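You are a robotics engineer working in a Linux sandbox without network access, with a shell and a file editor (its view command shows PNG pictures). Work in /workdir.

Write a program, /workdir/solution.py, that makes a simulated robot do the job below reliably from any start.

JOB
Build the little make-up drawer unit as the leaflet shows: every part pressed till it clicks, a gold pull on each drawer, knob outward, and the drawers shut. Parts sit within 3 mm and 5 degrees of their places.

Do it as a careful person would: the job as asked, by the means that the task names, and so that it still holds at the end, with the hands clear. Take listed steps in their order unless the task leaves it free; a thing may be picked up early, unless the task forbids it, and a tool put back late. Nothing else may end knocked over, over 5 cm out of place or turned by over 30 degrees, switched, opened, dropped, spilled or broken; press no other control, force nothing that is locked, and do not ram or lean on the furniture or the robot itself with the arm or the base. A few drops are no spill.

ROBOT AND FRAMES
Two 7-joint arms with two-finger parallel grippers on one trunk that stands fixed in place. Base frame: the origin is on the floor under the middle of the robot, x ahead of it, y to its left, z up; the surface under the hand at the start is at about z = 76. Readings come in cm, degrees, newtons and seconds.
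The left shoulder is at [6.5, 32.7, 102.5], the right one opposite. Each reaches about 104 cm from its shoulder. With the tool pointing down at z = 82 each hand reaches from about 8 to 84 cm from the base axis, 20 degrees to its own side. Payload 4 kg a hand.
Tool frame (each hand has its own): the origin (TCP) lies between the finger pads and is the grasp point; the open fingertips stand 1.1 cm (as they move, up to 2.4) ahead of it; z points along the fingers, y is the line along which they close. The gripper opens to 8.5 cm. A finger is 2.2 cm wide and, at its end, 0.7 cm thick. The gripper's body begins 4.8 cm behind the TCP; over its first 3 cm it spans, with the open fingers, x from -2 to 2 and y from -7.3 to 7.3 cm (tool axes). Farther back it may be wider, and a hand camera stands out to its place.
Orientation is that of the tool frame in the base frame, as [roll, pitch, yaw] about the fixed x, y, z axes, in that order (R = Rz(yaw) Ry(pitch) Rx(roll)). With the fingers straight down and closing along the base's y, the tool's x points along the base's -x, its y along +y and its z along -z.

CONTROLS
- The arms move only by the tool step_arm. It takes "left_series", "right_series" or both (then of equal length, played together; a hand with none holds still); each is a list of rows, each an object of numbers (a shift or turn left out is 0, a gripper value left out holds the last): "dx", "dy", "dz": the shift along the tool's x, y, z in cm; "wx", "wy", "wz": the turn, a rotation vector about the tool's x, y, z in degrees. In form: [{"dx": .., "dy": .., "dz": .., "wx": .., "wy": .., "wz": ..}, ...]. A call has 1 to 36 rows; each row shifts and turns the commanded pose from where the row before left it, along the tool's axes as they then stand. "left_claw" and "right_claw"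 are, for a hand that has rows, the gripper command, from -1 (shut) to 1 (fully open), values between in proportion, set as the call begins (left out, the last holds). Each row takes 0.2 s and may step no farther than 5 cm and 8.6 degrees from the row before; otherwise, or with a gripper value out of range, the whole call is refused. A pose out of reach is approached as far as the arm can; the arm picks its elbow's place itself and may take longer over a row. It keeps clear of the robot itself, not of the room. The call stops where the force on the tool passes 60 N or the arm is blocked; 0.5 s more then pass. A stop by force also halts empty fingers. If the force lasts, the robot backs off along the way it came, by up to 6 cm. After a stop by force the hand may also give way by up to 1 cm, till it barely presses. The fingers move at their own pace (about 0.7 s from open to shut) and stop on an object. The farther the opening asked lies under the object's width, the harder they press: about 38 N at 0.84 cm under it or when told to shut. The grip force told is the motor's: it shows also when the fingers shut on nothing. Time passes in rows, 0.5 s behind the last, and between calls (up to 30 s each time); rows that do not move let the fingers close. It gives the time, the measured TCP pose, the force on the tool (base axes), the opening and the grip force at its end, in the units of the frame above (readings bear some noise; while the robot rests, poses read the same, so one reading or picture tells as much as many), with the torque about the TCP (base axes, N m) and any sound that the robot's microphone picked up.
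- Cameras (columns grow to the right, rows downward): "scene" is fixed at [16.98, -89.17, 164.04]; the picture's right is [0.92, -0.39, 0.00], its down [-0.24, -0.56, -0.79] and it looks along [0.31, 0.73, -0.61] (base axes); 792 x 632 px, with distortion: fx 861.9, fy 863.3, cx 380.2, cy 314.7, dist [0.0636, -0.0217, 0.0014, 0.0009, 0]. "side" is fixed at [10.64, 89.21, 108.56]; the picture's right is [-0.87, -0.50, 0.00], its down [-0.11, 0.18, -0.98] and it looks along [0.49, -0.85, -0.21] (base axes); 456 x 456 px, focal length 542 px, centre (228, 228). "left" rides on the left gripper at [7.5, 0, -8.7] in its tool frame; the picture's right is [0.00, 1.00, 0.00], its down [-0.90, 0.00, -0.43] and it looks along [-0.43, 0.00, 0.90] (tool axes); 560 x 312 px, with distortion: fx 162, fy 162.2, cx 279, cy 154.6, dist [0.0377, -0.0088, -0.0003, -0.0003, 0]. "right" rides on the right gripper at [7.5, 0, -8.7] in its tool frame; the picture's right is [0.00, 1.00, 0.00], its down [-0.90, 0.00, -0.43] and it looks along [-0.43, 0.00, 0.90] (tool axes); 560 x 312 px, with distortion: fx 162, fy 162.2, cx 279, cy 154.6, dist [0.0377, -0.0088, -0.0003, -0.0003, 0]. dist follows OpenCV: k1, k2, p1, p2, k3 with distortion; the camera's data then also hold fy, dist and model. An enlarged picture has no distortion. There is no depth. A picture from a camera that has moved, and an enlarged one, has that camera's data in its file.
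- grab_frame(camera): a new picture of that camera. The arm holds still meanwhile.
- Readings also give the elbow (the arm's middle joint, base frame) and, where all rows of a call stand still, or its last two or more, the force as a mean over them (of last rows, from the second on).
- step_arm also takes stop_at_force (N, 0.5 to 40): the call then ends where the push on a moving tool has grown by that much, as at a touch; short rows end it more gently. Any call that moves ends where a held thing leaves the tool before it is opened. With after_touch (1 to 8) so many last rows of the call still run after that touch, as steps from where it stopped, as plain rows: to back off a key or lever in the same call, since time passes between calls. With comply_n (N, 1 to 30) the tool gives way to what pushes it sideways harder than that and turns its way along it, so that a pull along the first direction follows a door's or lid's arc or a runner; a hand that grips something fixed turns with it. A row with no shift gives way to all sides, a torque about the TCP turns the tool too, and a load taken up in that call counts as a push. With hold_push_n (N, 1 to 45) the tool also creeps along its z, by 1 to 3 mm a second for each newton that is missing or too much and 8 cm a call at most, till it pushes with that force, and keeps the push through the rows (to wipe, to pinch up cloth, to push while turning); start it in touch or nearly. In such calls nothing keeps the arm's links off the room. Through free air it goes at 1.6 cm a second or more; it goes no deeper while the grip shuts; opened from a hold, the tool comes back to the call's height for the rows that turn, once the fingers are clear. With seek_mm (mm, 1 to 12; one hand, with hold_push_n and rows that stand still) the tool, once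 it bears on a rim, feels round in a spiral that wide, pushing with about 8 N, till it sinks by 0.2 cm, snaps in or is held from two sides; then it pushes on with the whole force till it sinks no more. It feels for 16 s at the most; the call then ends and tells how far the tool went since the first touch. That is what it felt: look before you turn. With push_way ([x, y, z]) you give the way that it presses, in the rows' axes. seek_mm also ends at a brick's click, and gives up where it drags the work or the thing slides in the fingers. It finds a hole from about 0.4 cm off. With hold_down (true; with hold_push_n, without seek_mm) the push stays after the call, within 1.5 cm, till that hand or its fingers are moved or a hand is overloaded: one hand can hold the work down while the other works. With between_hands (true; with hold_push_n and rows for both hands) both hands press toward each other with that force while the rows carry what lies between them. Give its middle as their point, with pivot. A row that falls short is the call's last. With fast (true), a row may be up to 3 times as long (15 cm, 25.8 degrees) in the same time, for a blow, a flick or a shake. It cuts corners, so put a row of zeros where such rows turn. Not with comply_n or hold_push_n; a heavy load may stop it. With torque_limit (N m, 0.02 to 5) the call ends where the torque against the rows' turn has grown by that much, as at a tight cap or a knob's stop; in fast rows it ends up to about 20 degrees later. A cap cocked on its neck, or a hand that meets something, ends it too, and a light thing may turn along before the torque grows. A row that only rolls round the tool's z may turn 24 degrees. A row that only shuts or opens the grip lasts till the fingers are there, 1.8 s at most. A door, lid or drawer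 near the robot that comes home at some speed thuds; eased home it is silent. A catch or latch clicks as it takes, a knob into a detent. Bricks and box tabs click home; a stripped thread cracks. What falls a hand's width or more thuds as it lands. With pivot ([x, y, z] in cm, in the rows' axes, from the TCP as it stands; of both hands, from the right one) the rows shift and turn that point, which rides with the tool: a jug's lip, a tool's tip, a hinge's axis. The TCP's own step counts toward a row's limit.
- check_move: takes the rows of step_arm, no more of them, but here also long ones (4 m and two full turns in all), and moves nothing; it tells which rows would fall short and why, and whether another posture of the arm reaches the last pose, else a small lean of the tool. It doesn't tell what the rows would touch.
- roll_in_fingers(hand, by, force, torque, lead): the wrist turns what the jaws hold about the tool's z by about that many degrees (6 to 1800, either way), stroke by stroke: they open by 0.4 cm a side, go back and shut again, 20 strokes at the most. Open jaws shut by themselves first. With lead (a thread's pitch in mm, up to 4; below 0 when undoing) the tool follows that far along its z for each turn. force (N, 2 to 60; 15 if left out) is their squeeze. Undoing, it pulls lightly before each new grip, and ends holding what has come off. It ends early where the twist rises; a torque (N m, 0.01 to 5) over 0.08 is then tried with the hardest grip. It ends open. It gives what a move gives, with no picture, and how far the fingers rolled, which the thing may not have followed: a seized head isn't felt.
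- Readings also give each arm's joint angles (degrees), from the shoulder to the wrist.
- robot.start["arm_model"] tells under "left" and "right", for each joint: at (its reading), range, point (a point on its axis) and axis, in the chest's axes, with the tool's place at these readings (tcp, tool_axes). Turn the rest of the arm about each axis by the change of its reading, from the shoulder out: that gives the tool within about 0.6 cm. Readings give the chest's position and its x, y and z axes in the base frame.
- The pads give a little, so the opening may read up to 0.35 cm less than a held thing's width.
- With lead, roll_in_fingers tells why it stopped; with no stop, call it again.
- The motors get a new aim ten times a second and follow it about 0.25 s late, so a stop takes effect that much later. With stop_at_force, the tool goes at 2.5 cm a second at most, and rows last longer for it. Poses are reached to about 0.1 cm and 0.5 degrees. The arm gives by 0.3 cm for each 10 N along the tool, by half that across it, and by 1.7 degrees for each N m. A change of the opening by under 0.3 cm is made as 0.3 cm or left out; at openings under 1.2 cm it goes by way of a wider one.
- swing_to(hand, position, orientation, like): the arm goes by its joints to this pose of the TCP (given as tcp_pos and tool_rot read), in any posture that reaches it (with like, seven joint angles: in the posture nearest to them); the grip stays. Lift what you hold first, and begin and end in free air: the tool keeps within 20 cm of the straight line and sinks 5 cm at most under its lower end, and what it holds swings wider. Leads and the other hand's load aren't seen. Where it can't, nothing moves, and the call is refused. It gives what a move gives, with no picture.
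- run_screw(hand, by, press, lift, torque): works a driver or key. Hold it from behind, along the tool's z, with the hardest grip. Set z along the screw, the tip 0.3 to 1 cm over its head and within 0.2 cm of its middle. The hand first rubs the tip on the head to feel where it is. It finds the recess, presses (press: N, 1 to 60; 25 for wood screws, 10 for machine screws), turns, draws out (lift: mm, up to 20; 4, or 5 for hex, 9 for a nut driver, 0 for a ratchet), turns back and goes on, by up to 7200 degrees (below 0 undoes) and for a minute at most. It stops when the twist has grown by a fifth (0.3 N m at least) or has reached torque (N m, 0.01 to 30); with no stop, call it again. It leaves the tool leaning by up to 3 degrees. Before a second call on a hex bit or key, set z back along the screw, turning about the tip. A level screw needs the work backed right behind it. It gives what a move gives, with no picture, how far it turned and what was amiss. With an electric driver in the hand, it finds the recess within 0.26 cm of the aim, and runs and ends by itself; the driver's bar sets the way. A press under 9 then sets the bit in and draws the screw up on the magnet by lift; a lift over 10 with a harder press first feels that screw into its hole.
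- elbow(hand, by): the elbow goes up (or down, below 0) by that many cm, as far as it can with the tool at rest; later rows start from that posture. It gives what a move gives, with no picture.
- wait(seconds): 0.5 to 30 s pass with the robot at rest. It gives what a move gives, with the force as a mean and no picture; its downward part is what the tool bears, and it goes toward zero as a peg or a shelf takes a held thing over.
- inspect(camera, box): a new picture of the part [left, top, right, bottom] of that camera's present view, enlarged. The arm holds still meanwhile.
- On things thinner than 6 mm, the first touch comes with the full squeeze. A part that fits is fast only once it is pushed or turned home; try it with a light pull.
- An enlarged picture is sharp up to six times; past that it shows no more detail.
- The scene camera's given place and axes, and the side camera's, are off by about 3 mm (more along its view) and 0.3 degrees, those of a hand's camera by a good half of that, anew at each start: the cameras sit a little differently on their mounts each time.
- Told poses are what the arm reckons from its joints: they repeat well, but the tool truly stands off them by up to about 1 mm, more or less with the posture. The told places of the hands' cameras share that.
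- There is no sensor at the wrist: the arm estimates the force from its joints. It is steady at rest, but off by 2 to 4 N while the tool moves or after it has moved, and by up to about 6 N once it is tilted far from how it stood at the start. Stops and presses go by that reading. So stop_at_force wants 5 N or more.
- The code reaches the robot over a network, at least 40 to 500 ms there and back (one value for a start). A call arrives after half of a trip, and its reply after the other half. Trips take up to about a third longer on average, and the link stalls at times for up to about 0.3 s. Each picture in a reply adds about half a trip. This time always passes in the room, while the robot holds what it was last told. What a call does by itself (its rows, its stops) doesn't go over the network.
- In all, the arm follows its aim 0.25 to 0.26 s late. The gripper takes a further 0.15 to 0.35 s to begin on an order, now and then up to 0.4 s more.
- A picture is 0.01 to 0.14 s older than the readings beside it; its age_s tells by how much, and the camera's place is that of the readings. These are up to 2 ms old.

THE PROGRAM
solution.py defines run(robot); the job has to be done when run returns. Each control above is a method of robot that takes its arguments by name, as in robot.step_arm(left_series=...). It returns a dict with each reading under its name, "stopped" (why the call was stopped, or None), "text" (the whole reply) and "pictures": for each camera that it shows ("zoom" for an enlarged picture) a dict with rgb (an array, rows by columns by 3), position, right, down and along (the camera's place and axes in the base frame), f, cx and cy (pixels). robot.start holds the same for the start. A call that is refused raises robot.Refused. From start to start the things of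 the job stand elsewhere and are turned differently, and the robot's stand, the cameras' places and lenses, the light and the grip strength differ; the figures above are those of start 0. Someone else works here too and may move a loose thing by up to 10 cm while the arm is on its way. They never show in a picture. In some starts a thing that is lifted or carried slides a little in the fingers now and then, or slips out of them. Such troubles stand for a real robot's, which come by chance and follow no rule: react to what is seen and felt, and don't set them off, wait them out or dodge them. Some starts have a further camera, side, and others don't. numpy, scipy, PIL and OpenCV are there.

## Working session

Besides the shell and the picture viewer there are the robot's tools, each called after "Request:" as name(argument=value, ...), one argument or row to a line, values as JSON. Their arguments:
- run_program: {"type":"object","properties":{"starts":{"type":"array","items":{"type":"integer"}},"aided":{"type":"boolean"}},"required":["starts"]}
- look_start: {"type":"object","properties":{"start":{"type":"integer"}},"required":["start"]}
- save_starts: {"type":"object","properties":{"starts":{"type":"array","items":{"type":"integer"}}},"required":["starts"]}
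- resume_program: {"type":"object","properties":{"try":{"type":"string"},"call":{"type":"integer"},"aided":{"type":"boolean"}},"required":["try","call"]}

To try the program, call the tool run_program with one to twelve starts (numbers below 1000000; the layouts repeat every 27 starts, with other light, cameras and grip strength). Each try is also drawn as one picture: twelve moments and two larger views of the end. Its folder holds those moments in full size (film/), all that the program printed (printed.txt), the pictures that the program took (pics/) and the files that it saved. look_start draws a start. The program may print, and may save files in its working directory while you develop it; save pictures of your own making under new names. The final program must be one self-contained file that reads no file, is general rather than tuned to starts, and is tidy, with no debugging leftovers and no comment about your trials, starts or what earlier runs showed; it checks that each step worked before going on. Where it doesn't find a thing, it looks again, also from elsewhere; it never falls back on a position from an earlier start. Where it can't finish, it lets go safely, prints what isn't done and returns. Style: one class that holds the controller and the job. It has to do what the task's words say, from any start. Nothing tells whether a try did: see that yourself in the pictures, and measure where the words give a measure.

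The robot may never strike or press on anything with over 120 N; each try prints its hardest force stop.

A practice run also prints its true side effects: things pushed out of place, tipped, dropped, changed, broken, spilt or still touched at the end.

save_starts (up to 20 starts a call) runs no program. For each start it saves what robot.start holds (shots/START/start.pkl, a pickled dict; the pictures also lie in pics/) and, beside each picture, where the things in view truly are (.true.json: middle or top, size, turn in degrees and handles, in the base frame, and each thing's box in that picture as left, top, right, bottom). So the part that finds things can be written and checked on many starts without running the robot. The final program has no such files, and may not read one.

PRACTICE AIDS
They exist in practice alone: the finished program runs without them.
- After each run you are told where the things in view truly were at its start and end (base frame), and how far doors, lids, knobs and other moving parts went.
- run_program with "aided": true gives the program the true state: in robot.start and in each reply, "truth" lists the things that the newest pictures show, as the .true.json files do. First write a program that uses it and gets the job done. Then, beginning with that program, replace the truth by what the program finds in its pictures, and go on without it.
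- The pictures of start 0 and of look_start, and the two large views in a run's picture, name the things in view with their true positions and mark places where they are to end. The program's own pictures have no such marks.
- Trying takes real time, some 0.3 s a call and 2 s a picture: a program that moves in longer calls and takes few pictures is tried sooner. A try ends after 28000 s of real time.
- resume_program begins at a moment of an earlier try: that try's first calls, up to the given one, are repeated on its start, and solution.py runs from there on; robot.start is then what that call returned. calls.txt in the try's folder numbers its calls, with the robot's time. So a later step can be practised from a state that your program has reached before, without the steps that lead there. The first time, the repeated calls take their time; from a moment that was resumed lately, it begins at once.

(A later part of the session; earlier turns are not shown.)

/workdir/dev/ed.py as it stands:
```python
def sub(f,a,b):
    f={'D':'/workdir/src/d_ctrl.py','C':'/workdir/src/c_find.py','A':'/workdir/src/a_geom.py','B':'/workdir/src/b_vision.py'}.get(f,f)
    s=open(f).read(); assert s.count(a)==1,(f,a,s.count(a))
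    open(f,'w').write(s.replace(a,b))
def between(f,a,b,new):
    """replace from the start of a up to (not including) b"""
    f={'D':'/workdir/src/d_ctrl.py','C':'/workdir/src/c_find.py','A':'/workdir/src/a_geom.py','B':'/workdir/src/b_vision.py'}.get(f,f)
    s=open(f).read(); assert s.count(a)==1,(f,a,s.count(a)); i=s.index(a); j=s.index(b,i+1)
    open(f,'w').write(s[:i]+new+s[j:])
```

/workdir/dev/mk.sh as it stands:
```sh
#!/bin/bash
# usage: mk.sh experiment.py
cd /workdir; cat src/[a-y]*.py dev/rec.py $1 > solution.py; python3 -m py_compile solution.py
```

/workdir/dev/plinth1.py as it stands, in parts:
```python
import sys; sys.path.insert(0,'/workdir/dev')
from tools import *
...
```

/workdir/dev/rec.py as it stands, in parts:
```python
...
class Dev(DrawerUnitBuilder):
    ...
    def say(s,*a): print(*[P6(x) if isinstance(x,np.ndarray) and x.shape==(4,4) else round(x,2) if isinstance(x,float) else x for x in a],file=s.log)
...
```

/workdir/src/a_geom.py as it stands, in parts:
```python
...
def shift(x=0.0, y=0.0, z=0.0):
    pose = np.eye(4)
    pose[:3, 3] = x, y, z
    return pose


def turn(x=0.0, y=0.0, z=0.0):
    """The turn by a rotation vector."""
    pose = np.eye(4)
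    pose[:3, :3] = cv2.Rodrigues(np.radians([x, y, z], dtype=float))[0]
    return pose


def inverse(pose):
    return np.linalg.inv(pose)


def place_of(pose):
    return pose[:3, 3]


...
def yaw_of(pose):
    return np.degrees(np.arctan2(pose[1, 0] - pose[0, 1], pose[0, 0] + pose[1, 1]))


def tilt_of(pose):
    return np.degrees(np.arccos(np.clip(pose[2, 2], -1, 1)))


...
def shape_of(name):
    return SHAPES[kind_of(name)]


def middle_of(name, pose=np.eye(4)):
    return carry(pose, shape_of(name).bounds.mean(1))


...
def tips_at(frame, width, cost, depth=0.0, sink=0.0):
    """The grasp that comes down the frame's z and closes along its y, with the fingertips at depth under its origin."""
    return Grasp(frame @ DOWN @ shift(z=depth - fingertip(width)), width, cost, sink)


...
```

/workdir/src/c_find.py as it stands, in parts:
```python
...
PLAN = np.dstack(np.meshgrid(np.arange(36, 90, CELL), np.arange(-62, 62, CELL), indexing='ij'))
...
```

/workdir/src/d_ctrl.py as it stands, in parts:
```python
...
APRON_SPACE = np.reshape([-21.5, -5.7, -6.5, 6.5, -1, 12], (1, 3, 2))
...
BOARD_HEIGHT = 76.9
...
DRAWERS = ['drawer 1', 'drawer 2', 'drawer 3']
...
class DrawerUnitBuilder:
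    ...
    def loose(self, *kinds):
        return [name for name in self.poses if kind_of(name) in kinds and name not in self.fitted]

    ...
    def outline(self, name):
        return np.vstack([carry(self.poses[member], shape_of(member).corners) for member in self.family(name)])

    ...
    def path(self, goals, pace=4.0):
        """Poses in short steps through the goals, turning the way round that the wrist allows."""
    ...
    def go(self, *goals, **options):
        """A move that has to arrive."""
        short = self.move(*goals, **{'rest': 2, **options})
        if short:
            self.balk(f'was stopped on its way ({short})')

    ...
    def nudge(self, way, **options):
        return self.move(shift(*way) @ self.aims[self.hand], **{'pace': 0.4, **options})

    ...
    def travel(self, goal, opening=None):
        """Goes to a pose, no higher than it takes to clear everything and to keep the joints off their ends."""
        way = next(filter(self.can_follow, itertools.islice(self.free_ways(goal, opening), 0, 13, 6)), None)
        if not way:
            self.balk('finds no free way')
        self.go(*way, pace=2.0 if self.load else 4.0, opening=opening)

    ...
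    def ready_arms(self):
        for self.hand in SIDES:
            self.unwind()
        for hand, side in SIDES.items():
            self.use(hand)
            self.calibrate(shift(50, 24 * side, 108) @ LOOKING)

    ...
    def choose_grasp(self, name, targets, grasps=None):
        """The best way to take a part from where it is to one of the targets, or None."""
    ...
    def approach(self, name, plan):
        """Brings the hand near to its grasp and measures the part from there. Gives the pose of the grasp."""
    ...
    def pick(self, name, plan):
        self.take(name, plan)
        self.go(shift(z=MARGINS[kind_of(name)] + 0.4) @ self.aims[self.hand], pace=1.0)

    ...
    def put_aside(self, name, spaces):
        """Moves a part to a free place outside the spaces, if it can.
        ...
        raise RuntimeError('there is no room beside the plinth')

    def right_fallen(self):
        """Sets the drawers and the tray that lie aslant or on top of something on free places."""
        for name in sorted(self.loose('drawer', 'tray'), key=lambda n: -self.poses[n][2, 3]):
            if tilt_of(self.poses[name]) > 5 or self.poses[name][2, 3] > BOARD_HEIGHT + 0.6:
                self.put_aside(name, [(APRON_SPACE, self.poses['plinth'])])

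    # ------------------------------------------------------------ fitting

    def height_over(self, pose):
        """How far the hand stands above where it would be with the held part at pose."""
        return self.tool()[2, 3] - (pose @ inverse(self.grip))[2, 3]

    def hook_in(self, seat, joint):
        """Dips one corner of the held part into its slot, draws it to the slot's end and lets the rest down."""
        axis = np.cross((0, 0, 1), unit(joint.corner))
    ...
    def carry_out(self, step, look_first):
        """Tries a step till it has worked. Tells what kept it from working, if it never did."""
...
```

View /workdir/runs/041_start185/film.png

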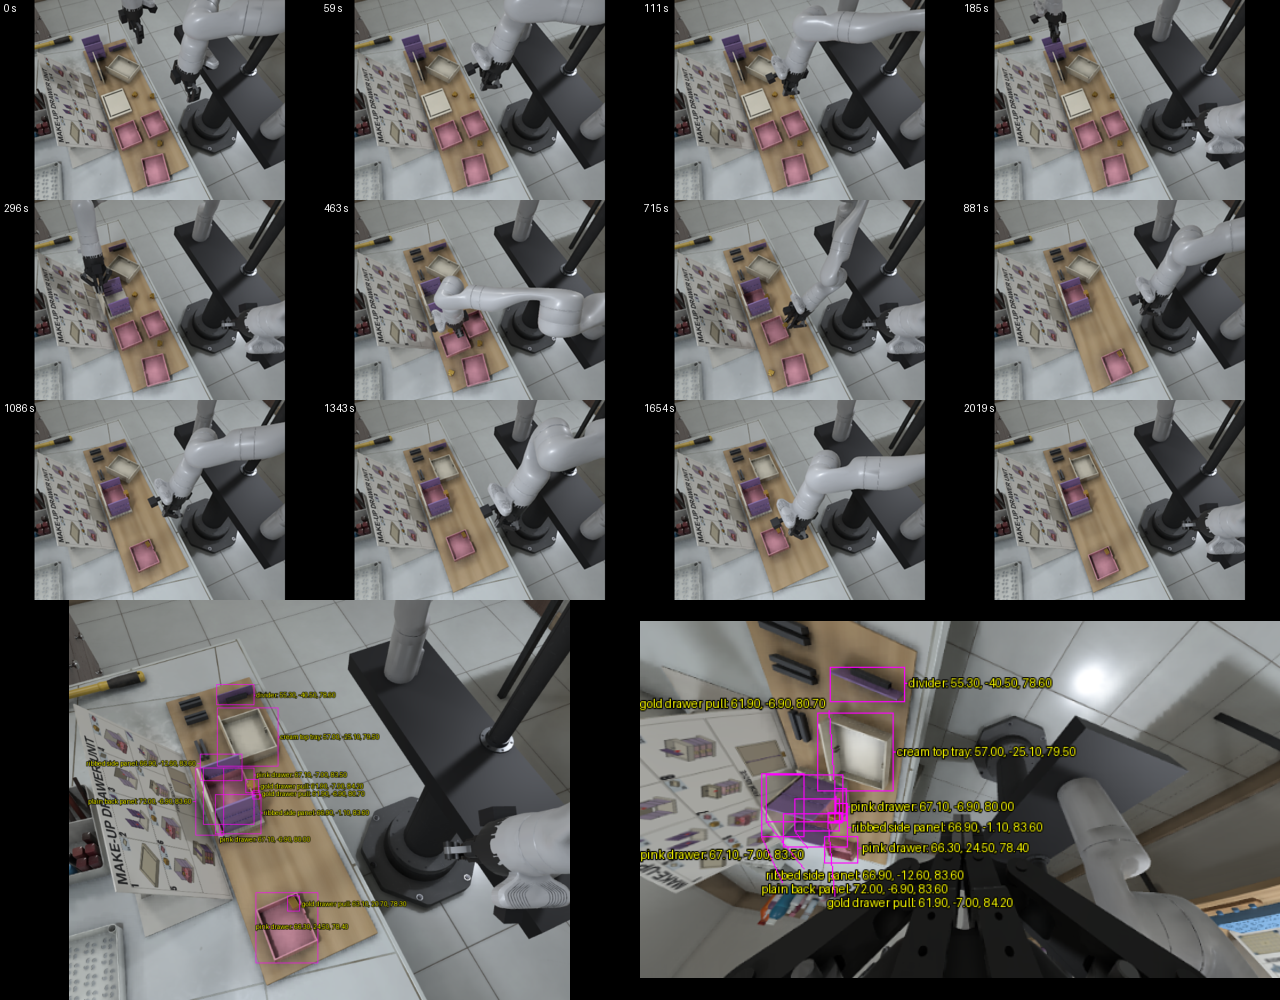

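```bash
cd /workdir && cp -r src dev/src_old6 && python3 - <<'EOF'
import sys; sys.path.insert(0,'/workdir/dev')
from ed import *
between('D','    def right_fallen(self):','    # ------------------------------------------------------------ fitting','''    def drag_from_corner(self, name, holder):
        """Drags a pull toward the middle of the part that it lies in, with the shut fingertips on its top."""
        pose, frame = self.poses[name], self.poses[holder]
        inward = -frame[:3, :2] @ np.sign((inverse(frame) @ pose)[:2, 3])
        above = inverse(pose) @ shift(*0.4 * inward) @ shift(*pose[:2, 3], self.outline(name)[:, 2].max() + 1.5)
        pokes = [tips_at(above @ turn(z=yaw_of(frame) + heading), 0, 0) for heading in range(0, 360, 90)]
        plan = self.choose_grasp(name, [pose], pokes)
        if plan:
            self.go(self.approach(name, plan), pace=1.5)
            self.nudge([0, 0, -1.85])
            self.nudge(2.5 * inward)
            raise RuntimeError('a pull lay in a corner')

    def right_fallen(self):
        """Sets on free places the drawers and the tray that lie aslant or on something, and pulls that lie in them."""
        spaces = [(APRON_SPACE, self.poses['plinth'])]
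        for name in sorted(self.loose('drawer', 'tray'), key=lambda n: -self.poses[n][2, 3]):
            if tilt_of(self.poses[name]) > 5 or self.poses[name][2, 3] > BOARD_HEIGHT + 0.6:
                self.put_aside(name, spaces)
        for name, holder in itertools.product(self.loose('pull'), [*DRAWERS, 'tray']):
            place = place_of(inverse(self.poses[holder]) @ self.poses[name]) - middle_of(holder)
            inside = (np.abs(place) < np.ptp(shape_of(holder).bounds, axis=1) / 2 - (0.6, 0.6, 0)).all()
            if inside and not self.put_aside(name, spaces):
                self.drag_from_corner(name, holder)

''')
EOF
cat > dev/drop4.py <<'EOF'

def main(b):
    rng=np.random.default_rng(int(abs(b.readings['right_tcp_pos'][0]*1000+b.readings['left_tcp_pos'][1]*100+b.robot.start['pictures']['left']['f']*1e3)))
    b.tag='cal'; b.ready_arms()
    b.carry_out(lambda:None,True)
    _s=b.survey; cnt=[0]
    def survey():
        cnt[0]+=1
        if cnt[0]>4: raise SystemError('too many')
        _s()
    b.survey=survey
    for k in range(2):
        state={'dropped':False}; cnt[0]=0; b.tag='round %d'%k
        def step():
            if state['dropped']: return
            opts=[]
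            for n,h,sx,sy,yaw in itertools.product(b.loose('pull'),DRAWERS+['tray']*k,(1,-1),(1,-1),(0,90,180,270)):
                a,c=(1.075,1.2) if yaw%180==0 else (1.2,1.075)
                wx,wy=(5.2,6.6) if h=='tray' else (4.4,5.1)
                if h=='tray' and sx>0: continue
                opts.append((n,h,b.poses[h]@shift(sx*(wx-a-0.25),sy*(wy-c-0.25),4.1)@turn(z=yaw)))
            for i in rng.permutation(len(opts)):
                n,h,t=opts[i]; plan=b.choose_grasp(n,[t])
                if plan and plan.cost<3: break
            b.pick(n,plan); b.travel(shift(z=1.5)@t@inverse(b.grip)); b.go(t@inverse(b.grip),pace=1.0)
            state['dropped']=True
            b.say('DROP',n,h,inverse(b.poses[h])@b.poses[n]); b.load=None; b.subject=n
            raise RuntimeError('induced slip')
        b.say('RESULT',b.carry_out(step,False))
    b.say('DONE',_tm.process_time())
EOF
cat > dev/drops4.sh <<'EOF'
#!/bin/bash
for d in /workdir/runs/$1_start*; do echo "== ${d##*/}"; sed -n '/^DROP/,$p' $d/log.txt | grep -E '^(DROP|SETBACK|lost|examined|PLAN|RESULT|[A-Za-z]+Error)' | sed -E 's/ +/ /g; s/^(examined [a-z]+ ?[0-9]?) \[[^]]*\]/\1/; s/^(PLAN [a-z]+ ?[0-9]? [a-z]+ [-0-9.]+).*/\1/; s/(\.[0-9])[0-9]([] ])/\1\2/g; s/(0\.[0-9]{2})[0-9]{3,}/\1/' | head -${2:-40} | tr '\n' '|' | sed 's/|DROP/\nDROP/g'; echo; done
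EOF
bash dev/mk.sh dev/drop4.py
```

```text
(no output)
```

Request:
run_program(
  starts=[185,190,192,193],
  aided=true,
)

```text
start 185: the program ran to its end; ended at 518 s after 262 calls; force stops 0; side effects: none; picture: runs/042_start185/film.png
truly, at the start (base frame, cm): pink drawer middle [55.1, 10.5, 78.4], turned -90.0 degrees; pink drawer middle [67.9, 10.5, 78.4], turned -90.0 degrees; pink drawer middle [62.7, 28.9, 78.4], turned 81.0 degrees; ribbed side panel middle [67.7, -37.4, 83.0], turned -90.0 degrees; ribbed side panel middle [67.7, -42.9, 83.0], turned -90.0 degrees; plain back panel middle [69.3, -26.5, 83.0], turned -90.0 degrees; cream top tray middle [57.4, -25.0, 79.5], turned -54.0 degrees; divider middle [55.3, -40.5, 78.6], turned -90.0 degrees; gold drawer pull middle [56.4, 19.4, 77.7], turned 63.0 degrees; gold drawer pull middle [57.4, -8.2, 77.7], turned 32.0 degrees; gold drawer pull middle [50.0, -4.0, 77.7], turned -106.0 degrees; drawer kit board middle [61.5, -7.0, 77.2], turned -90.0 degrees; cream plinth middle [67.6, -7.0, 77.7], turned -90.0 degrees; drawer kit leaflet middle [84.3, -7.0, 89.3], turned -90.0 degrees
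truly, at the end (base frame, cm): pink drawer middle [55.1, 10.5, 78.4], turned -90.0 degrees; pink drawer middle [67.9, 10.5, 78.4], turned -90.0 degrees; pink drawer middle [62.7, 28.9, 78.4], turned 81.0 degrees; ribbed side panel middle [67.7, -37.4, 83.0], turned -90.0 degrees; ribbed side panel middle [67.7, -42.9, 83.0], turned -90.0 degrees; plain back panel middle [69.3, -26.5, 83.0], turned -90.0 degrees; cream top tray middle [57.4, -25.0, 79.5], turned -54.0 degrees; divider middle [55.3, -40.5, 78.6], turned -90.0 degrees; gold drawer pull middle [55.5, 20.0, 77.7], turned -46.0 degrees; gold drawer pull middle [61.5, 20.0, 77.7], turned 45.0 degrees; gold drawer pull middle [50.0, -4.0, 77.7], turned -106.0 degrees; drawer kit board middle [61.5, -7.0, 77.2], turned -90.0 degrees; cream plinth middle [67.6, -7.0, 77.7], turned -90.0 degrees; drawer kit leaflet middle [84.3, -7.0, 89.3], turned -90.0 degrees

start 190: the program ran to its end; ended at 508 s after 298 calls; force stops 0; side effects: none; picture: runs/042_start190/film.png
truly, at the start (base frame, cm): pink drawer middle [53.0, 8.9, 78.4], turned -3.0 degrees; pink drawer middle [67.9, 20.5, 78.4], turned -90.0 degrees; pink drawer middle [69.2, 39.3, 78.4], turned -89.0 degrees; ribbed side panel middle [67.7, -27.3, 83.0], turned -90.0 degrees; ribbed side panel middle [67.7, -32.8, 83.0], turned -90.0 degrees; plain back panel middle [69.3, -16.5, 83.0], turned -90.0 degrees; cream top tray middle [57.1, -15.6, 79.5], turned 74.0 degrees; divider middle [55.3, -30.5, 78.6], turned -90.0 degrees; gold drawer pull middle [58.1, 37.9, 77.7], turned 61.0 degrees; gold drawer pull middle [51.8, 34.6, 77.7], turned -136.0 degrees; gold drawer pull middle [48.2, 19.8, 77.4], turned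 -127.0 degrees; drawer kit board middle [61.5, 3.0, 77.2], turned -90.0 degrees; cream plinth middle [67.6, 3.0, 77.7], turned -90.0 degrees
truly, at the end (base frame, cm): pink drawer middle [53.0, 8.9, 78.4], turned -3.0 degrees; pink drawer middle [67.9, 20.5, 78.4], turned -90.0 degrees; pink drawer middle [69.2, 39.3, 78.4], turned -89.0 degrees; ribbed side panel middle [67.7, -27.4, 83.0], turned -90.0 degrees; ribbed side panel middle [67.7, -32.9, 83.0], turned -90.0 degrees; plain back panel middle [69.4, -16.5, 83.0], turned -90.0 degrees; cream top tray middle [57.1, -15.6, 79.5], turned 74.0 degrees; divider middle [55.3, -30.5, 78.6], turned -90.0 degrees; gold drawer pull middle [56.8, 26.9, 77.7], turned 45.0 degrees; gold drawer pull middle [51.8, 34.6, 77.7], turned -136.0 degrees; gold drawer pull middle [56.9, 19.3, 77.7], turned -89.0 degrees; drawer kit board middle [61.5, 3.0, 77.2], turned -90.0 degrees; cream plinth middle [67.6, 3.0, 77.7], turned -90.0 degrees; drawer kit leaflet middle [84.3, 3.0, 89.3], turned -90.0 degrees

start 192: the program ran to its end; ended at 440 s after 273 calls; force stops 0; side effects: none; picture: runs/042_start192/film.png
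truly, at the start (base frame, cm): pink drawer middle [59.4, 15.1, 78.4], turned 21.0 degrees; pink drawer middle [72.9, 10.5, 78.4], turned -90.0 degrees; pink drawer middle [73.4, 33.3, 78.4], turned -67.0 degrees; ribbed side panel middle [72.7, -37.4, 83.0], turned -90.0 degrees; ribbed side panel middle [72.7, -42.9, 83.0], turned -90.0 degrees; plain back panel middle [74.3, -26.5, 83.0], turned -90.0 degrees; cream top tray middle [62.8, -25.5, 79.5], turned 163.0 degrees; divider middle [60.3, -40.5, 78.6], turned -90.0 degrees; gold drawer pull middle [62.7, 30.7, 77.7], turned -113.0 degrees; gold drawer pull middle [64.5, 3.2, 77.7], turned 48.0 degrees; gold drawer pull middle [53.4, -2.1, 77.4], turned -131.0 degrees; drawer kit board middle [66.5, -7.0, 77.2], turned -90.0 degrees; cream plinth middle [72.6, -7.0, 77.7], turned -90.0 degrees
truly, at the end (base frame, cm): pink drawer middle [59.4, 15.1, 78.4], turned 21.0 degrees; pink drawer middle [72.9, 10.5, 78.4], turned -90.0 degrees; pink drawer middle [74.0, 27.6, 78.4], turned -90.0 degrees; ribbed side panel middle [72.7, -37.4, 83.0], turned -90.0 degrees; ribbed side panel middle [72.7, -42.9, 83.0], turned -90.0 degrees; plain back panel middle [74.3, -26.5, 83.0], turned -90.0 degrees; cream top tray middle [62.8, -25.5, 79.5], turned 163.0 degrees; divider middle [60.3, -40.5, 78.6], turned -90.0 degrees; gold drawer pull middle [62.7, 30.7, 77.7], turned -113.0 degrees; gold drawer pull middle [62.1, 5.2, 77.7], turned 0.0 degrees; gold drawer pull middle [53.4, -2.1, 77.4], turned -131.0 degrees; drawer kit board middle [66.5, -7.0, 77.2], turned -90.0 degrees; cream plinth middle [72.6, -7.0, 77.7], turned -90.0 degrees; drawer kit leaflet middle [89.3, -7.0, 89.3], turned -90.0 degrees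; lipstick cap middle [103.8, -4.4, 80.6], turned 174.0 degrees; lipstick middle [103.8, -4.4, 78.9], turned 174.0 degrees

start 193: the program ran to its end; ended at 441 s after 231 calls; force stops 0; side effects: none; picture: runs/042_start193/film.png
truly, at the start (base frame, cm): pink drawer middle [48.9, 5.8, 78.4], turned -20.0 degrees; pink drawer middle [62.9, 15.5, 78.4], turned -90.0 degrees; pink drawer middle [61.1, 37.0, 78.4], turned -55.0 degrees; ribbed side panel middle [62.7, -32.3, 83.0], turned -90.0 degrees; ribbed side panel middle [62.7, -37.8, 83.0], turned -90.0 degrees; plain back panel middle [64.3, -21.5, 83.0], turned -90.0 degrees; cream top tray middle [48.6, -19.5, 79.5], turned -73.0 degrees; divider middle [50.3, -35.5, 78.6], turned -90.0 degrees; gold drawer pull middle [45.6, 34.5, 77.7], turned 28.0 degrees; gold drawer pull middle [47.4, 26.9, 77.7], turned -14.0 degrees; gold drawer pull middle [64.3, 25.4, 77.7], turned -88.0 degrees; drawer kit board middle [56.5, -2.0, 77.2], turned -90.0 degrees; cream plinth middle [62.6, -2.0, 77.7], turned -90.0 degrees; drawer kit leaflet middle [79.3, -2.0, 89.3], turned -90.0 degrees
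truly, at the end (base frame, cm): pink drawer middle [48.9, 5.8, 78.4], turned -20.0 degrees; pink drawer middle [62.9, 15.5, 78.4], turned -90.0 degrees; pink drawer middle [61.1, 37.0, 78.4], turned -55.0 degrees; ribbed side panel middle [62.7, -32.4, 83.0], turned -90.0 degrees; ribbed side panel middle [62.7, -37.9, 83.0], turned -90.0 degrees; plain back panel middle [64.4, -21.5, 83.0], turned -90.0 degrees; cream top tray middle [48.6, -19.5, 79.5], turned -73.0 degrees; divider middle [50.3, -35.5, 78.6], turned -90.0 degrees; gold drawer pull middle [45.6, 34.5, 77.7], turned 28.0 degrees; gold drawer pull middle [47.5, 26.9, 77.7], turned -14.0 degrees; gold drawer pull middle [65.6, 26.6, 78.0], turned -180.0 degrees; cream plinth middle [62.6, -2.0, 77.7], turned -90.0 degrees; drawer kit leaflet middle [79.3, -2.0, 89.3], turned -90.0 degrees; drawer kit board middle [56.5, -2.0, 77.2], turned -90.0 degrees; side hook middle [92.4, 47.5, 81.5], turned 108.0 degrees; side hook middle [95.1, 48.3, 81.5], turned 108.0 degrees
```

```bash
cd /workdir && ls runs | tail -5 && cat dev/drops4.sh && bash dev/drops4.sh 042 | head -150
```

```text
041_start195
042_start185
042_start190
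042_start192
042_start193
#!/bin/bash
for d in /workdir/runs/$1_start*; do echo "== ${d##*/}"; sed -n '/^DROP/,$p' $d/log.txt | grep -E '^(DROP|SETBACK|lost|examined|PLAN|RESULT|[A-Za-z]+Error)' | sed -E 's/ +/ /g; s/^(examined [a-z]+ ?[0-9]?) \[[^]]*\]/\1/; s/^(PLAN [a-z]+ ?[0-9]? [a-z]+ [-0-9.]+).*/\1/; s/(\.[0-9])[0-9]([] ])/\1\2/g; s/(0\.[0-9]{2})[0-9]{3,}/\1/' | head -${2:-40} | tr '\n' '|' | sed 's/|DROP/\nDROP/g'; echo; done
== 042_start185
DROP pull 3 drawer 3 [ 3.1 3.6 4.0 0.0 0.1 -179.9]|SETBACK induced slip|examined pull 3 [ 56.6 14.0 78.2 1.0 4.3 -178.9] 0.74|PLAN pull 3 left 0.0|SETBACK a pull lay in a corner|examined pull 3 [ 55.6 12.6 78.2 1.1 -1.0 -179.6] 0.75|PLAN pull 3 left 0.38|RESULT None|PLAN pull 1 left 0.0
DROP pull 1 drawer 3 [ 3.0 3.6 4.1 0.0 -0.3 -180. ]|SETBACK induced slip|examined pull 1 [ 58.5 13.2 77.9 -126.7 0.6 125.8] 0.71|PLAN pull 1 left -0.0|SETBACK a pull lay in a corner|examined pull 1 [ 57.2 11.5 78.2 -1.8 1.6 176.9] 0.77|PLAN pull 1 left 0.94|RESULT None|
== 042_start190
DROP pull 3 drawer 3 [-3.0 -3.6 4.0 -0.1 -0.0 -0. ]|SETBACK induced slip|examined pull 3 [56.3 5.8 77.8 -0.7 -0.9 83.4] 0.80|PLAN pull 3 left 0.0|SETBACK a pull lay in a corner|examined pull 3 [55.0 7.2 77.7 -1.6 -0.2 85.9] 0.82|PLAN pull 3 left -0.0|SETBACK a pull lay in a corner|examined pull 3 [52.6 9.2 77.8 -1.3 -1.4 82.2] 0.70|PLAN pull 3 left 0.0|RESULT None|PLAN pull 1 left 0.6
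DROP pull 1 drawer 3 [-2.9 3.7 4.1 -0.1 -0.0 90.0]|SETBACK induced slip|examined pull 1 [ 48.9 5.9 77.8 1.8 -1.3 -178.4 ] 0.83|PLAN pull 1 left 0.0|SETBACK a pull lay in a corner|examined pull 1 [ 51.3 7.5 77.9 1.8 -1.2 -179.8] 0.80|PLAN pull 1 left 0.76|RESULT None|
== 042_start192
DROP pull 1 drawer 2 [ 3.1 -3.6 3.9 0.0 0.0 0.0]|SETBACK induced slip|examined pull 1 [ 61.6 19.4 77.9 -0.5 -1.6 112.7] 0.74|PLAN pull 1 left 0.0|SETBACK a pull lay in a corner|examined pull 1 [ 60.6 16.7 77.9 -0.3 -0.5 114.6] 0.79|PLAN pull 1 left 0.7|RESULT None|PLAN pull 1 left 1.76
DROP pull 1 drawer 3 [ -3.1 -3.7 4.0 0.4 0.3 179.9]|SETBACK induced slip|examined pull 1 [ 69.8 7.0 77.8 -0.9 1.9 171.2] 0.80|PLAN pull 1 left 3.73|SETBACK a pull lay in a corner|examined pull 1 [ 71.1 8.7 77.8 -1.0 1.5 167.5] 0.77|PLAN pull 1 left 2.87|RESULT None|
== 042_start193
DROP pull 1 drawer 3 [-3. 3.6 4.0 0.2 -0.1 -0.0]|SETBACK induced slip|examined pull 1 [44.8 6.2 77.7 1.2 0.9 79.3] 0.75|PLAN pull 1 left 0.0|SETBACK a pull lay in a corner|examined pull 1 [47.3 7.1 77.8 -0.4 -1.1 82.8] 0.77|PLAN pull 1 left 0.7|RESULT None|PLAN pull 1 left 0.04
DROP pull 1 drawer 1 [ 3.1 3.6 4.0 0.1 -0.0 179.9]|SETBACK induced slip|examined pull 1 [62.5 19.1 78.0 1.3 87.0 1.9] 0.64|PLAN pull 1 left 0.5|RESULT None|
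```

```bash
cd /workdir && diff -r dev/src_old6 src; cat dev/drop4.py
```

```text
diff -r dev/src_old6/d_ctrl.py src/d_ctrl.py
790a791,803
>     def drag_from_corner(self, name, holder):
>         """Drags a pull toward the middle of the part that it lies in, with the shut fingertips on its top."""
>         pose, frame = self.poses[name], self.poses[holder]
>         inward = -frame[:3, :2] @ np.sign((inverse(frame) @ pose)[:2, 3])
>         above = inverse(pose) @ shift(*0.4 * inward) @ shift(*pose[:2, 3], self.outline(name)[:, 2].max() + 1.5)
>         pokes = [tips_at(above @ turn(z=yaw_of(frame) + heading), 0, 0) for heading in range(0, 360, 90)]
>         plan = self.choose_grasp(name, [pose], pokes)
>         if plan:
>             self.go(self.approach(name, plan), pace=1.5)
>             self.nudge([0, 0, -1.85])
>             self.nudge(2.5 * inward)
>             raise RuntimeError('a pull lay in a corner')
> 
792c805,806
<         """Sets the drawers and the tray that lie aslant or on top of something on free places."""
---
>         """Sets on free places the drawers and the tray that lie aslant or on something, and pulls that lie in them."""
>         spaces = [(APRON_SPACE, self.poses['plinth'])]
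795c809,814
<                 self.put_aside(name, [(APRON_SPACE, self.poses['plinth'])])
---
>                 self.put_aside(name, spaces)
>         for name, holder in itertools.product(self.loose('pull'), [*DRAWERS, 'tray']):
>             place = place_of(inverse(self.poses[holder]) @ self.poses[name]) - middle_of(holder)
>             inside = (np.abs(place) < np.ptp(shape_of(holder).bounds, axis=1) / 2 - (0.6, 0.6, 0)).all()
>             if inside and not self.put_aside(name, spaces):
>                 self.drag_from_corner(name, holder)

def main(b):
    rng=np.random.default_rng(int(abs(b.readings['right_tcp_pos'][0]*1000+b.readings['left_tcp_pos'][1]*100+b.robot.start['pictures']['left']['f']*1e3)))
    b.tag='cal'; b.ready_arms()
    b.carry_out(lambda:None,True)
    _s=b.survey; cnt=[0]
    def survey():
        cnt[0]+=1
        if cnt[0]>4: raise SystemError('too many')
        _s()
    b.survey=survey
    for k in range(2):
        state={'dropped':False}; cnt[0]=0; b.tag='round %d'%k
        def step():
            if state['dropped']: return
            opts=[]
            for n,h,sx,sy,yaw in itertools.product(b.loose('pull'),DRAWERS+['tray']*k,(1,-1),(1,-1),(0,90,180,270)):
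                a,c=(1.075,1.2) if yaw%180==0 else (1.2,1.075)
                wx,wy=(5.2,6.6) if h=='tray' else (4.4,5.1)
                if h=='tray' and sx>0: continue
                opts.append((n,h,b.poses[h]@shift(sx*(wx-a-0.25),sy*(wy-c-0.25),4.1)@turn(z=yaw)))
            for i in rng.permutation(len(opts)):
                n,h,t=opts[i]; plan=b.choose_grasp(n,[t])
                if plan and plan.cost<3: break
            b.pick(n,plan); b.travel(shift(z=1.5)@t@inverse(b.grip)); b.go(t@inverse(b.grip),pace=1.0)
            state['dropped']=True
            b.say('DROP',n,h,inverse(b.poses[h])@b.poses[n]); b.load=None; b.subject=n
            raise RuntimeError('induced slip')
        b.say('RESULT',b.carry_out(step,False))
    b.say('DONE',_tm.process_time())
```

```bash
cd /workdir && sed -n '/^DROP pull 1 drawer 1/,$p' runs/042_start193/log.txt | cut -c1-220 | head -80; ls runs/042_start193 runs/042_start193/film; cat runs/042_start193/printed.txt | tail
```

```text
DROP pull 1 drawer 1 [  3.12   3.62   4.05   0.17  -0.06 179.97]
SETBACK induced slip
  #137 l t=363.3 n=4 {'left_claw': -0.23529411764705888} p=[65.95, 19.07, 82.56] r=[-179.0, 0.1, 89.9] F=[-1.7, 0.0, 1.9] w=3.25 q=[-144, -68, -112, 62, -59, 84, -70]  
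  #138 l t=365.4 n=6  p=[65.98, 19.17, 87.02] r=[-179.0, 0.1, 89.9] F=[0.1, -0.2, -0.2] w=3.25 q=[-145, -64, -111, 58, -58, 88, -72]  
  #139 l t=369.9 n=15 {'left_claw': -1.0} p=[32.28, 36.06, 105.75] r=[172.9, 18.7, 68.9] F=[-2.9, 0.5, -1.5] w=0.0 q=[-130, -11, -87, 107, -26, 89, -22]  
  #140 l t=375.1 n=0  p=[32.4, 36.03, 105.87] r=[173.1, 18.7, 69.1] F=[-2.8, 0.2, 0.8] w=0.0 q=[-54, 0, -27, 107, -18, 82, -39]  
  #141 l t=379.6 n=16  p=[47.44, 8.06, 107.85] r=[-179.8, -14.9, 0.2] F=[-0.9, -0.4, 1.0] w=0.0 q=[2, 22, -52, 84, 30, 74, -56]  
  #142 view 47 l round 1
  #143 l t=383.2 n=10  p=[47.38, 29.11, 107.84] r=[180.0, -15.0, 0.1] F=[-1.3, -0.2, -0.1] w=0.0 q=[-40, 8, -53, 97, 11, 64, -15]  
  #144 view 48 l round 1
  #145 l t=388.0 n=16 {'left_claw': -1.0} p=[32.34, 36.01, 105.82] r=[172.7, 18.8, 69.0] F=[-1.4, -0.8, 0.5] w=0.0 q=[-61, 0, -33, 108, -18, 82, -38]  
  #146 r t=392.4 n=16  p=[47.46, -12.02, 107.93] r=[-179.9, -15.3, 0.2] F=[0.4, -1.1, 0.5] w=0.0 q=[2, 15, -39, 88, 20, 69, -44]  
  #147 view 49 r round 1
  #148 r t=395.9 n=10  p=[47.46, -33.02, 107.92] r=[-179.8, -15.3, 0.2] F=[1.0, 1.6, 1.5] w=0.0 q=[-26, 5, -28, 98, 3, 62, -2]  
  #149 view 50 r round 1
  #150 r t=403.8 n=16 {'right_claw': -1.0} p=[32.49, -39.96, 105.92] r=[-172.8, 18.7, -68.7] F=[2.5, -1.4, 1.1] w=0.0 q=[-43, 3, -10, 105, -16, 84, -33]  
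  #151 l t=408.1 n=16  p=[50.76, 12.82, 98.9] r=[-179.9, -15.1, 0.1] F=[-2.5, -1.6, 0.8] w=0.0 q=[-5, 26, -49, 96, 35, 59, -56]  
  #152 view 51 l round 1
  #153 l t=411.2 n=8  p=[56.77, 24.87, 98.92] r=[-179.9, -15.1, 0.1] F=[-1.9, -0.2, -0.6] w=0.0 q=[-22, 29, -50, 93, 33, 57, -37]  
  #154 view 52 l round 1
examined pull 1 [62.8  18.8  77.62  0.    0.    0.  ] [62.53 19.13 78.07  1.37 87.06  1.98] 0.64867127
PLAN pull 1 left 0.5 0.9 [ -1.85   0.    -0.   -69.28  69.28 -69.28]
  #155 l t=422.5 n=17 {'left_claw': -0.19999999999999996} p=[62.17, 18.94, 84.38] r=[-177.2, 2.4, -89.4] F=[-0.9, -0.6, 1.1] w=3.4 q=[-11, 60, -58, 75, 54, 72, 40]  
  #156 view 53 l round 1
measure pull 1 1 [ 0.03  0.17 -0.   -0.08  0.02 -0.52] 0.74893034
  #157 l t=426.0 n=8 {'stop_at_force': 12} p=[62.43, 19.29, 79.89] r=[-177.1, 2.3, -89.8] F=[-0.9, 0.0, 0.1] w=3.4 q=[-11, 63, -56, 77, 56, 68, 38]  
  #158 l t=428.4 n=5 {'left_claw': -1.0} p=[62.44, 19.25, 79.93] r=[-177.1, 2.0, -89.9] F=[-0.7, -0.3, -0.3] w=1.56 q=[-11, 63, -56, 77, 56, 67, 39]  
  #159 l t=430.0 n=4  p=[62.43, 19.34, 81.32] r=[-177.1, 2.0, -89.9] F=[-1.0, -0.5, -0.1] w=1.56 q=[-11, 62, -56, 76, 55, 69, 40]  
  #160 l t=434.8 n=18  p=[65.28, 26.61, 81.56] r=[-180.0, 0.1, 0.2] F=[-0.2, 0.4, -0.5] w=1.56 q=[-13, 58, -41, 69, 38, 66, -30]  
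  #161 view 54 l round 1
measure pull 1 1 [-0.1  -0.04 -0.03  0.04  0.41 -0.07] 1.0
  #162 l t=437.4 n=7 {'stop_at_force': 10} p=[65.47, 26.6, 79.61] r=[-179.9, 0.6, 0.2] F=[-1.1, 0.6, 1.4] w=1.56 q=[-12, 60, -40, 69, 38, 65, -30]  
  #163 l t=439.4 n=4 {'left_claw': -0.3647058823529411} p=[65.48, 26.59, 79.61] r=[-179.9, 0.6, 0.2] F=[-0.9, 0.6, 0.5] w=2.69 q=[-12, 60, -40, 69, 38, 65, -30]  
  #164 l t=441.2 n=5  p=[65.48, 26.62, 84.09] r=[-179.9, 0.6, 0.2] F=[-0.8, -1.0, 0.4] w=2.69 q=[-13, 57, -43, 66, 37, 70, -29]  
RESULT None
DONE 50.33
runs/042_start193:
calls.txt
film
film.png
log.txt
pics
printed.txt
solution.py
v000.pkl
v001.pkl
v002.pkl
v003.pkl
v004.pkl
v005.pkl
v006.pkl
v007.pkl
v008.pkl
v009.pkl
v010.pkl
v011.pkl
v012.pkl
v013.pkl
v014.pkl
v015.pkl
v016.pkl
v017.pkl
v018.pkl
v019.pkl
v020.pkl
v021.pkl
v022.pkl
v023.pkl
v024.pkl
v025.pkl
v026.pkl
v027.pkl
v028.pkl
v029.pkl
v030.pkl
v031.pkl
v032.pkl
v033.pkl
v034.pkl
v035.pkl
v036.pkl
v037.pkl
v038.pkl
v039.pkl
v040.pkl
v041.pkl
v042.pkl
v043.pkl
v044.pkl
v045.pkl
v046.pkl
v047.pkl
v048.pkl
v049.pkl
v050.pkl
v051.pkl
v052.pkl
v053.pkl
v054.pkl

runs/042_start193/film:
00_0s.png
01_29s.png
02_48s.png
03_79s.png
04_100s.png
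05_130s.png
06_160s.png
07_210s.png
08_247s.png
09_309s.png
10_363s.png
11_441s.png
```

```bash
cd /workdir && sed -n '690,900p' src/d_ctrl.py
```

```text
                                          giver=meeting @ given))
        return min((option for option in options if option.cost < np.inf), key=lambda o: o.cost, default=None)

    def hand_over(self, target):
        """Passes the held panel to the other hand."""
        name, plan = self.load, self.plan_meeting(target)
        if not plan:
            raise RuntimeError(f'the {kind_of(name)} cannot be handed over')
        self.grip = self.grip @ plan.flip
        self.travel(plan.giver)
        self.accept(name, *self.measure_load([self.look_at(name)], doubt=3))
        keeper = self.hand, self.width, self.grip
        self.hand, self.load = plan.hand, None
        try:
            self.travel(self.poses[name] @ plan.grasp.pose @ shift(z=-12))
            self.take(name, plan)
            self.origin = self.poses['board'] @ RACKED[name]
            keeper, (self.hand, self.width, _) = (self.hand, self.width, self.grip), keeper
        finally:
            self.let_go()
            self.park()
            (self.hand, self.width, self.grip), self.load = keeper, name

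    # ------------------------------------------------------------ making room

    def is_bench(self, name, place):
        """Whether a drawer at this place can be worked on from its front, well away from the board's edges."""
        local = inverse(self.poses['board']) @ place
        x, y, _ = place_of(local @ PULL_SEAT)
        others = self.things(without=(*self.family(name), *self.loose('pull'), 'board', 'table'))
        return (tilt_of(local) < 2 and abs(yaw_of(local)) < 100 and x > -6.2 and abs(y) < 36
                and room([(KNOB_SPACE, place)], others) > 0)

    def free_places(self, name, spaces):
        """Level places for a part, one in each zone of the board, the roomiest and nearest first.

        A pull is best kept from the front edge and to the left of the unit, where the drawers are."""
        shape, board, is_pull = shape_of(name), self.poses['board'], kind_of(name) == 'pull'
        things = [(shape_of(n).bounds[None], p) for n, p in self.poses.items()
                  if n not in (*self.family(name), 'board', 'table')] + list(spaces)
        zones = {}
        for x, y, yaw in itertools.product(np.arange(-10.5, 11, 1.5), np.arange(-37.5, 38, 1.5),
                                           [0] if is_pull else [0, 90, -90]):
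            place = shift(x, y, -shape.bounds[2, 0]) @ turn(z=yaw)
            if (np.abs(carry(place, 0.85 * shape.corners)) < SHAPES['board'].bounds[:, 1] + (-0.5, -0.5, 99)).all():
                gap = room([(shape.bounds[None], board @ place)], things)
                if gap > 0.7:
                    cost = gap_between(board @ place, self.poses[name])[0] / 20 + abs(yaw) / 100 - min(gap, 3 + is_pull)
                    cost += is_pull * (0.4 * max(0, -4.5 - x) + 0.15 * max(0, 5 - y))
                    zones.setdefault((x // 6, y // (15 if is_pull else 4.5), yaw), []).append((cost, board @ place))
        return [place for _, place in sorted((min(zone, key=first_of) for zone in zones.values()), key=first_of)]

    def benches(self, name, places):
        return [place for place in places if self.is_bench(name, place)][:12]

    def plan_for(self, name, targets, grasps=None, spaces=()):
        """A way to take a part to one of the targets. If there is none, the part or a neighbour is moved first."""
        near = sorted(set(self.loose(*MOVABLE)) - {name},
                      key=lambda n: room(self.bodies(n, self.poses[n]), self.bodies(name, self.poses[name])))
        movers = iter([name, name, *near[:1], name, *near[1:2], name, name])
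        lifts = LIFTS.get(kind_of(name))
        while not (plan := self.choose_grasp(name, targets, grasps)
                   or lifts and self.choose_grasp(name, [self.poses[name]], lifts)):
            keep_clear = [*spaces, (shape_of(name).bounds[None] + (-3, 3), self.poses[name])]
            keep_clear += [(shape_of(name).bounds[None], target) for target in targets[:1]]
            if not any(n in self.loose(*MOVABLE) and self.put_aside(n, keep_clear) for n in movers):
                raise RuntimeError(f'the {kind_of(name)} cannot be taken')
        return plan

    def put_aside(self, name, spaces):
        """Moves a part to a free place outside the spaces, if it can.

        A pull is righted as far as one grasp allows; its top must not point away from the robot for the next grasp."""
        places = self.free_places(name, spaces)
        choices = [self.benches(name, places)] * (kind_of(name) == 'drawer') + [places[:12]]
        if kind_of(name) == 'pull':
            places = [place @ turn(z=yaw) for place in places[:10] for yaw in range(0, 360, 45)]
            choices = [[place @ stance for place in places if (place @ stance)[0, 2] < 0.1]
                       for stance in PULL_STANCES if -135 < tilt_of(stance) - tilt_of(self.poses[name]) < 45]
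        grasps = [Grasp(inverse(self.grip), self.width, 0.0)] if self.load else kind_of(name) == 'pull' and PULL_GRASPS
        plan = next(filter(None, (self.choose_grasp(name, targets, grasps) for targets in choices)), None)
        if plan:
            if not self.load:
                self.pick(name, plan)
            self.set_down(plan.target)
        return bool(plan)

    def clear(self, spaces, without=()):
        """Takes the loose parts out of the spaces."""
        for _ in range(8):
            inside = [n for n in self.loose(*MOVABLE) if n not in without
                      and room(self.bodies(n, self.poses[n]), spaces) < 0]
            if not inside:
                return
            if not any(self.put_aside(name, spaces) for name in inside):
                name = inside[0]
                plan = self.plan_for(name, self.free_places(name, spaces)[:12], spaces=spaces)
                self.pick(name, plan)
                self.set_down(plan.target)
        raise RuntimeError('there is no room beside the plinth')

    def drag_from_corner(self, name, holder):
        """Drags a pull toward the middle of the part that it lies in, with the shut fingertips on its top."""
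        pose, frame = self.poses[name], self.poses[holder]
        inward = -frame[:3, :2] @ np.sign((inverse(frame) @ pose)[:2, 3])
        above = inverse(pose) @ shift(*0.4 * inward) @ shift(*pose[:2, 3], self.outline(name)[:, 2].max() + 1.5)
        pokes = [tips_at(above @ turn(z=yaw_of(frame) + heading), 0, 0) for heading in range(0, 360, 90)]
        plan = self.choose_grasp(name, [pose], pokes)
        if plan:
            self.go(self.approach(name, plan), pace=1.5)
            self.nudge([0, 0, -1.85])
            self.nudge(2.5 * inward)
            raise RuntimeError('a pull lay in a corner')

    def right_fallen(self):
        """Sets on free places the drawers and the tray that lie aslant or on something, and pulls that lie in them."""
        spaces = [(APRON_SPACE, self.poses['plinth'])]
        for name in sorted(self.loose('drawer', 'tray'), key=lambda n: -self.poses[n][2, 3]):
            if tilt_of(self.poses[name]) > 5 or self.poses[name][2, 3] > BOARD_HEIGHT + 0.6:
                self.put_aside(name, spaces)
        for name, holder in itertools.product(self.loose('pull'), [*DRAWERS, 'tray']):
            place = place_of(inverse(self.poses[holder]) @ self.poses[name]) - middle_of(holder)
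            inside = (np.abs(place) < np.ptp(shape_of(holder).bounds, axis=1) / 2 - (0.6, 0.6, 0)).all()
            if inside and not self.put_aside(name, spaces):
                self.drag_from_corner(name, holder)

    # ------------------------------------------------------------ fitting

    def height_over(self, pose):
        """How far the hand stands above where it would be with the held part at pose."""
        return self.tool()[2, 3] - (pose @ inverse(self.grip))[2, 3]

    def hook_in(self, seat, joint):
        """Dips one corner of the held part into its slot, draws it to the slot's end and lets the rest down."""
        axis = np.cross((0, 0, 1), unit(joint.corner))
        across = np.cross((0, 0, 1), joint.way)
        full_tilt = np.degrees(0.325 / np.linalg.norm(joint.corner))

        def pose(height, along=-0.3, tilt=1.0, aside=0.0):
            return (seat @ shift(*joint.corner + along * joint.way + aside * across + (0, 0, joint.depth + height))
                    @ turn(*tilt * full_tilt * axis) @ shift(*-joint.corner))

        self.creep([pose(height) for height in (1.0, 0.7, 0.45, 0.25)])
        dipped = pose(-0.4)
        self.follow(pose(0.25), dipped)
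        for aside in (0.15, 0.3):
            if self.height_over(dipped) > 0.18:
                self.follow(dipped, pose(-0.4, aside=aside), pose(-0.4, aside=-aside), dipped, pace=0.1)
        if self.height_over(dipped) > 0.22:
            return False
        sunk = pose(-joint.depth, 0.1, 0)
        self.follow(dipped, pose(-0.4, 0.1), pose(-0.55, 0.2, 0.4), pose(-0.6, 0.15, 0), sunk, pace=0.15)
        return self.height_over(seat) < 0.5

    def feel_in(self, seat, joint):
        """Lowers the held part straight into its seat, feeling round for the way in if it meets the rim."""
        self.creep([shift(z=joint.depth + height) @ seat for height in (1.0, 0.7, 0.45, 0.25)])
        calm = self.force()
        self.nudge([0, 0, -1.45], pace=0.2, stop_at_force=9)
        if self.height_over(seat) > joint.depth - 0.7:
            self.move(self.tool(), pace=0.5)
            self.move(rest=10, hold_push_n=15, seek_mm=3, push_way=(-self.tool()[2, :3]).tolist())
            self.aims[self.hand] = shift(z=-max(0, (self.force() - calm)[2]) / STIFFNESS) @ self.tool()
        return self.height_over(seat) < joint.depth - 0.7

    def press(self, limit, calm):
        """Presses straight down, harder and harder, till something clicks; then eases off."""
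        for _ in range(3 + limit // 4):
            push = self.force() - calm
            if self.clicked or push[2] > limit:
                break
            self.nudge([*0.03 * push[:2], -0.45])
        self.note('pressed', self.force() - calm, self.clicked)
        self.move(self.tool(), pace=0.5)

    def regrip(self):
        """Lets the held part, which may have jammed askew in its seat, settle there, and grips it anew."""
        self.move(opening=self.width + 0.9, rest=4)
        self.move(opening=0, rest=5)

    def mount(self, base, seat):
        """Puts the held part, which hovers near its seat in base, into that seat and presses it till it clicks."""
        name, root = self.load, self.root(base)
        joint, is_tray = JOINTS[kind_of(name)], name == 'tray'
        self.clicked = False

        def over(height):
            return self.poses[base] @ seat @ shift(*(0, 0, joint.depth + height) - 0.6 * joint.way) @ inverse(self.grip)

        for _ in range(5):
            if is_tray:
                self.go(shift(*1.7 * (self.poses[name] - self.tool())[:2, 3]) @ over(3), pace=2.0)
            self.sight(root, doubt=3)
            if effort(self.hand, over(0)) == np.inf:
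                raise RuntimeError(f'the {kind_of(name)} has turned in the fingers')
            self.go(*[over(3)] * is_tray, over(1.3), pace=1.0)
            self.sight(root, covered=is_tray)
            calm = self.force()
            entered = (self.feel_in if kind_of(name) == 'pull' else self.hook_in)(self.poses[base] @ seat, joint)
            for extra in (0, 5) if entered else ():
                self.press(joint.force + extra, calm)
                if self.clicked or is_tray:
                    break
                self.regrip()
            if self.clicked or entered and is_tray:
                break
            seated = self.height_over(self.poses[base] @ seat) < 0.5
            self.go(shift(z=joint.depth + 2) @ self.tool(), pace=1.0)
            self.resync()
            if seated and kind_of(name) == 'pull':
                self.grip, self.origin = self.grip @ OVER, self.origin @ OVER
```

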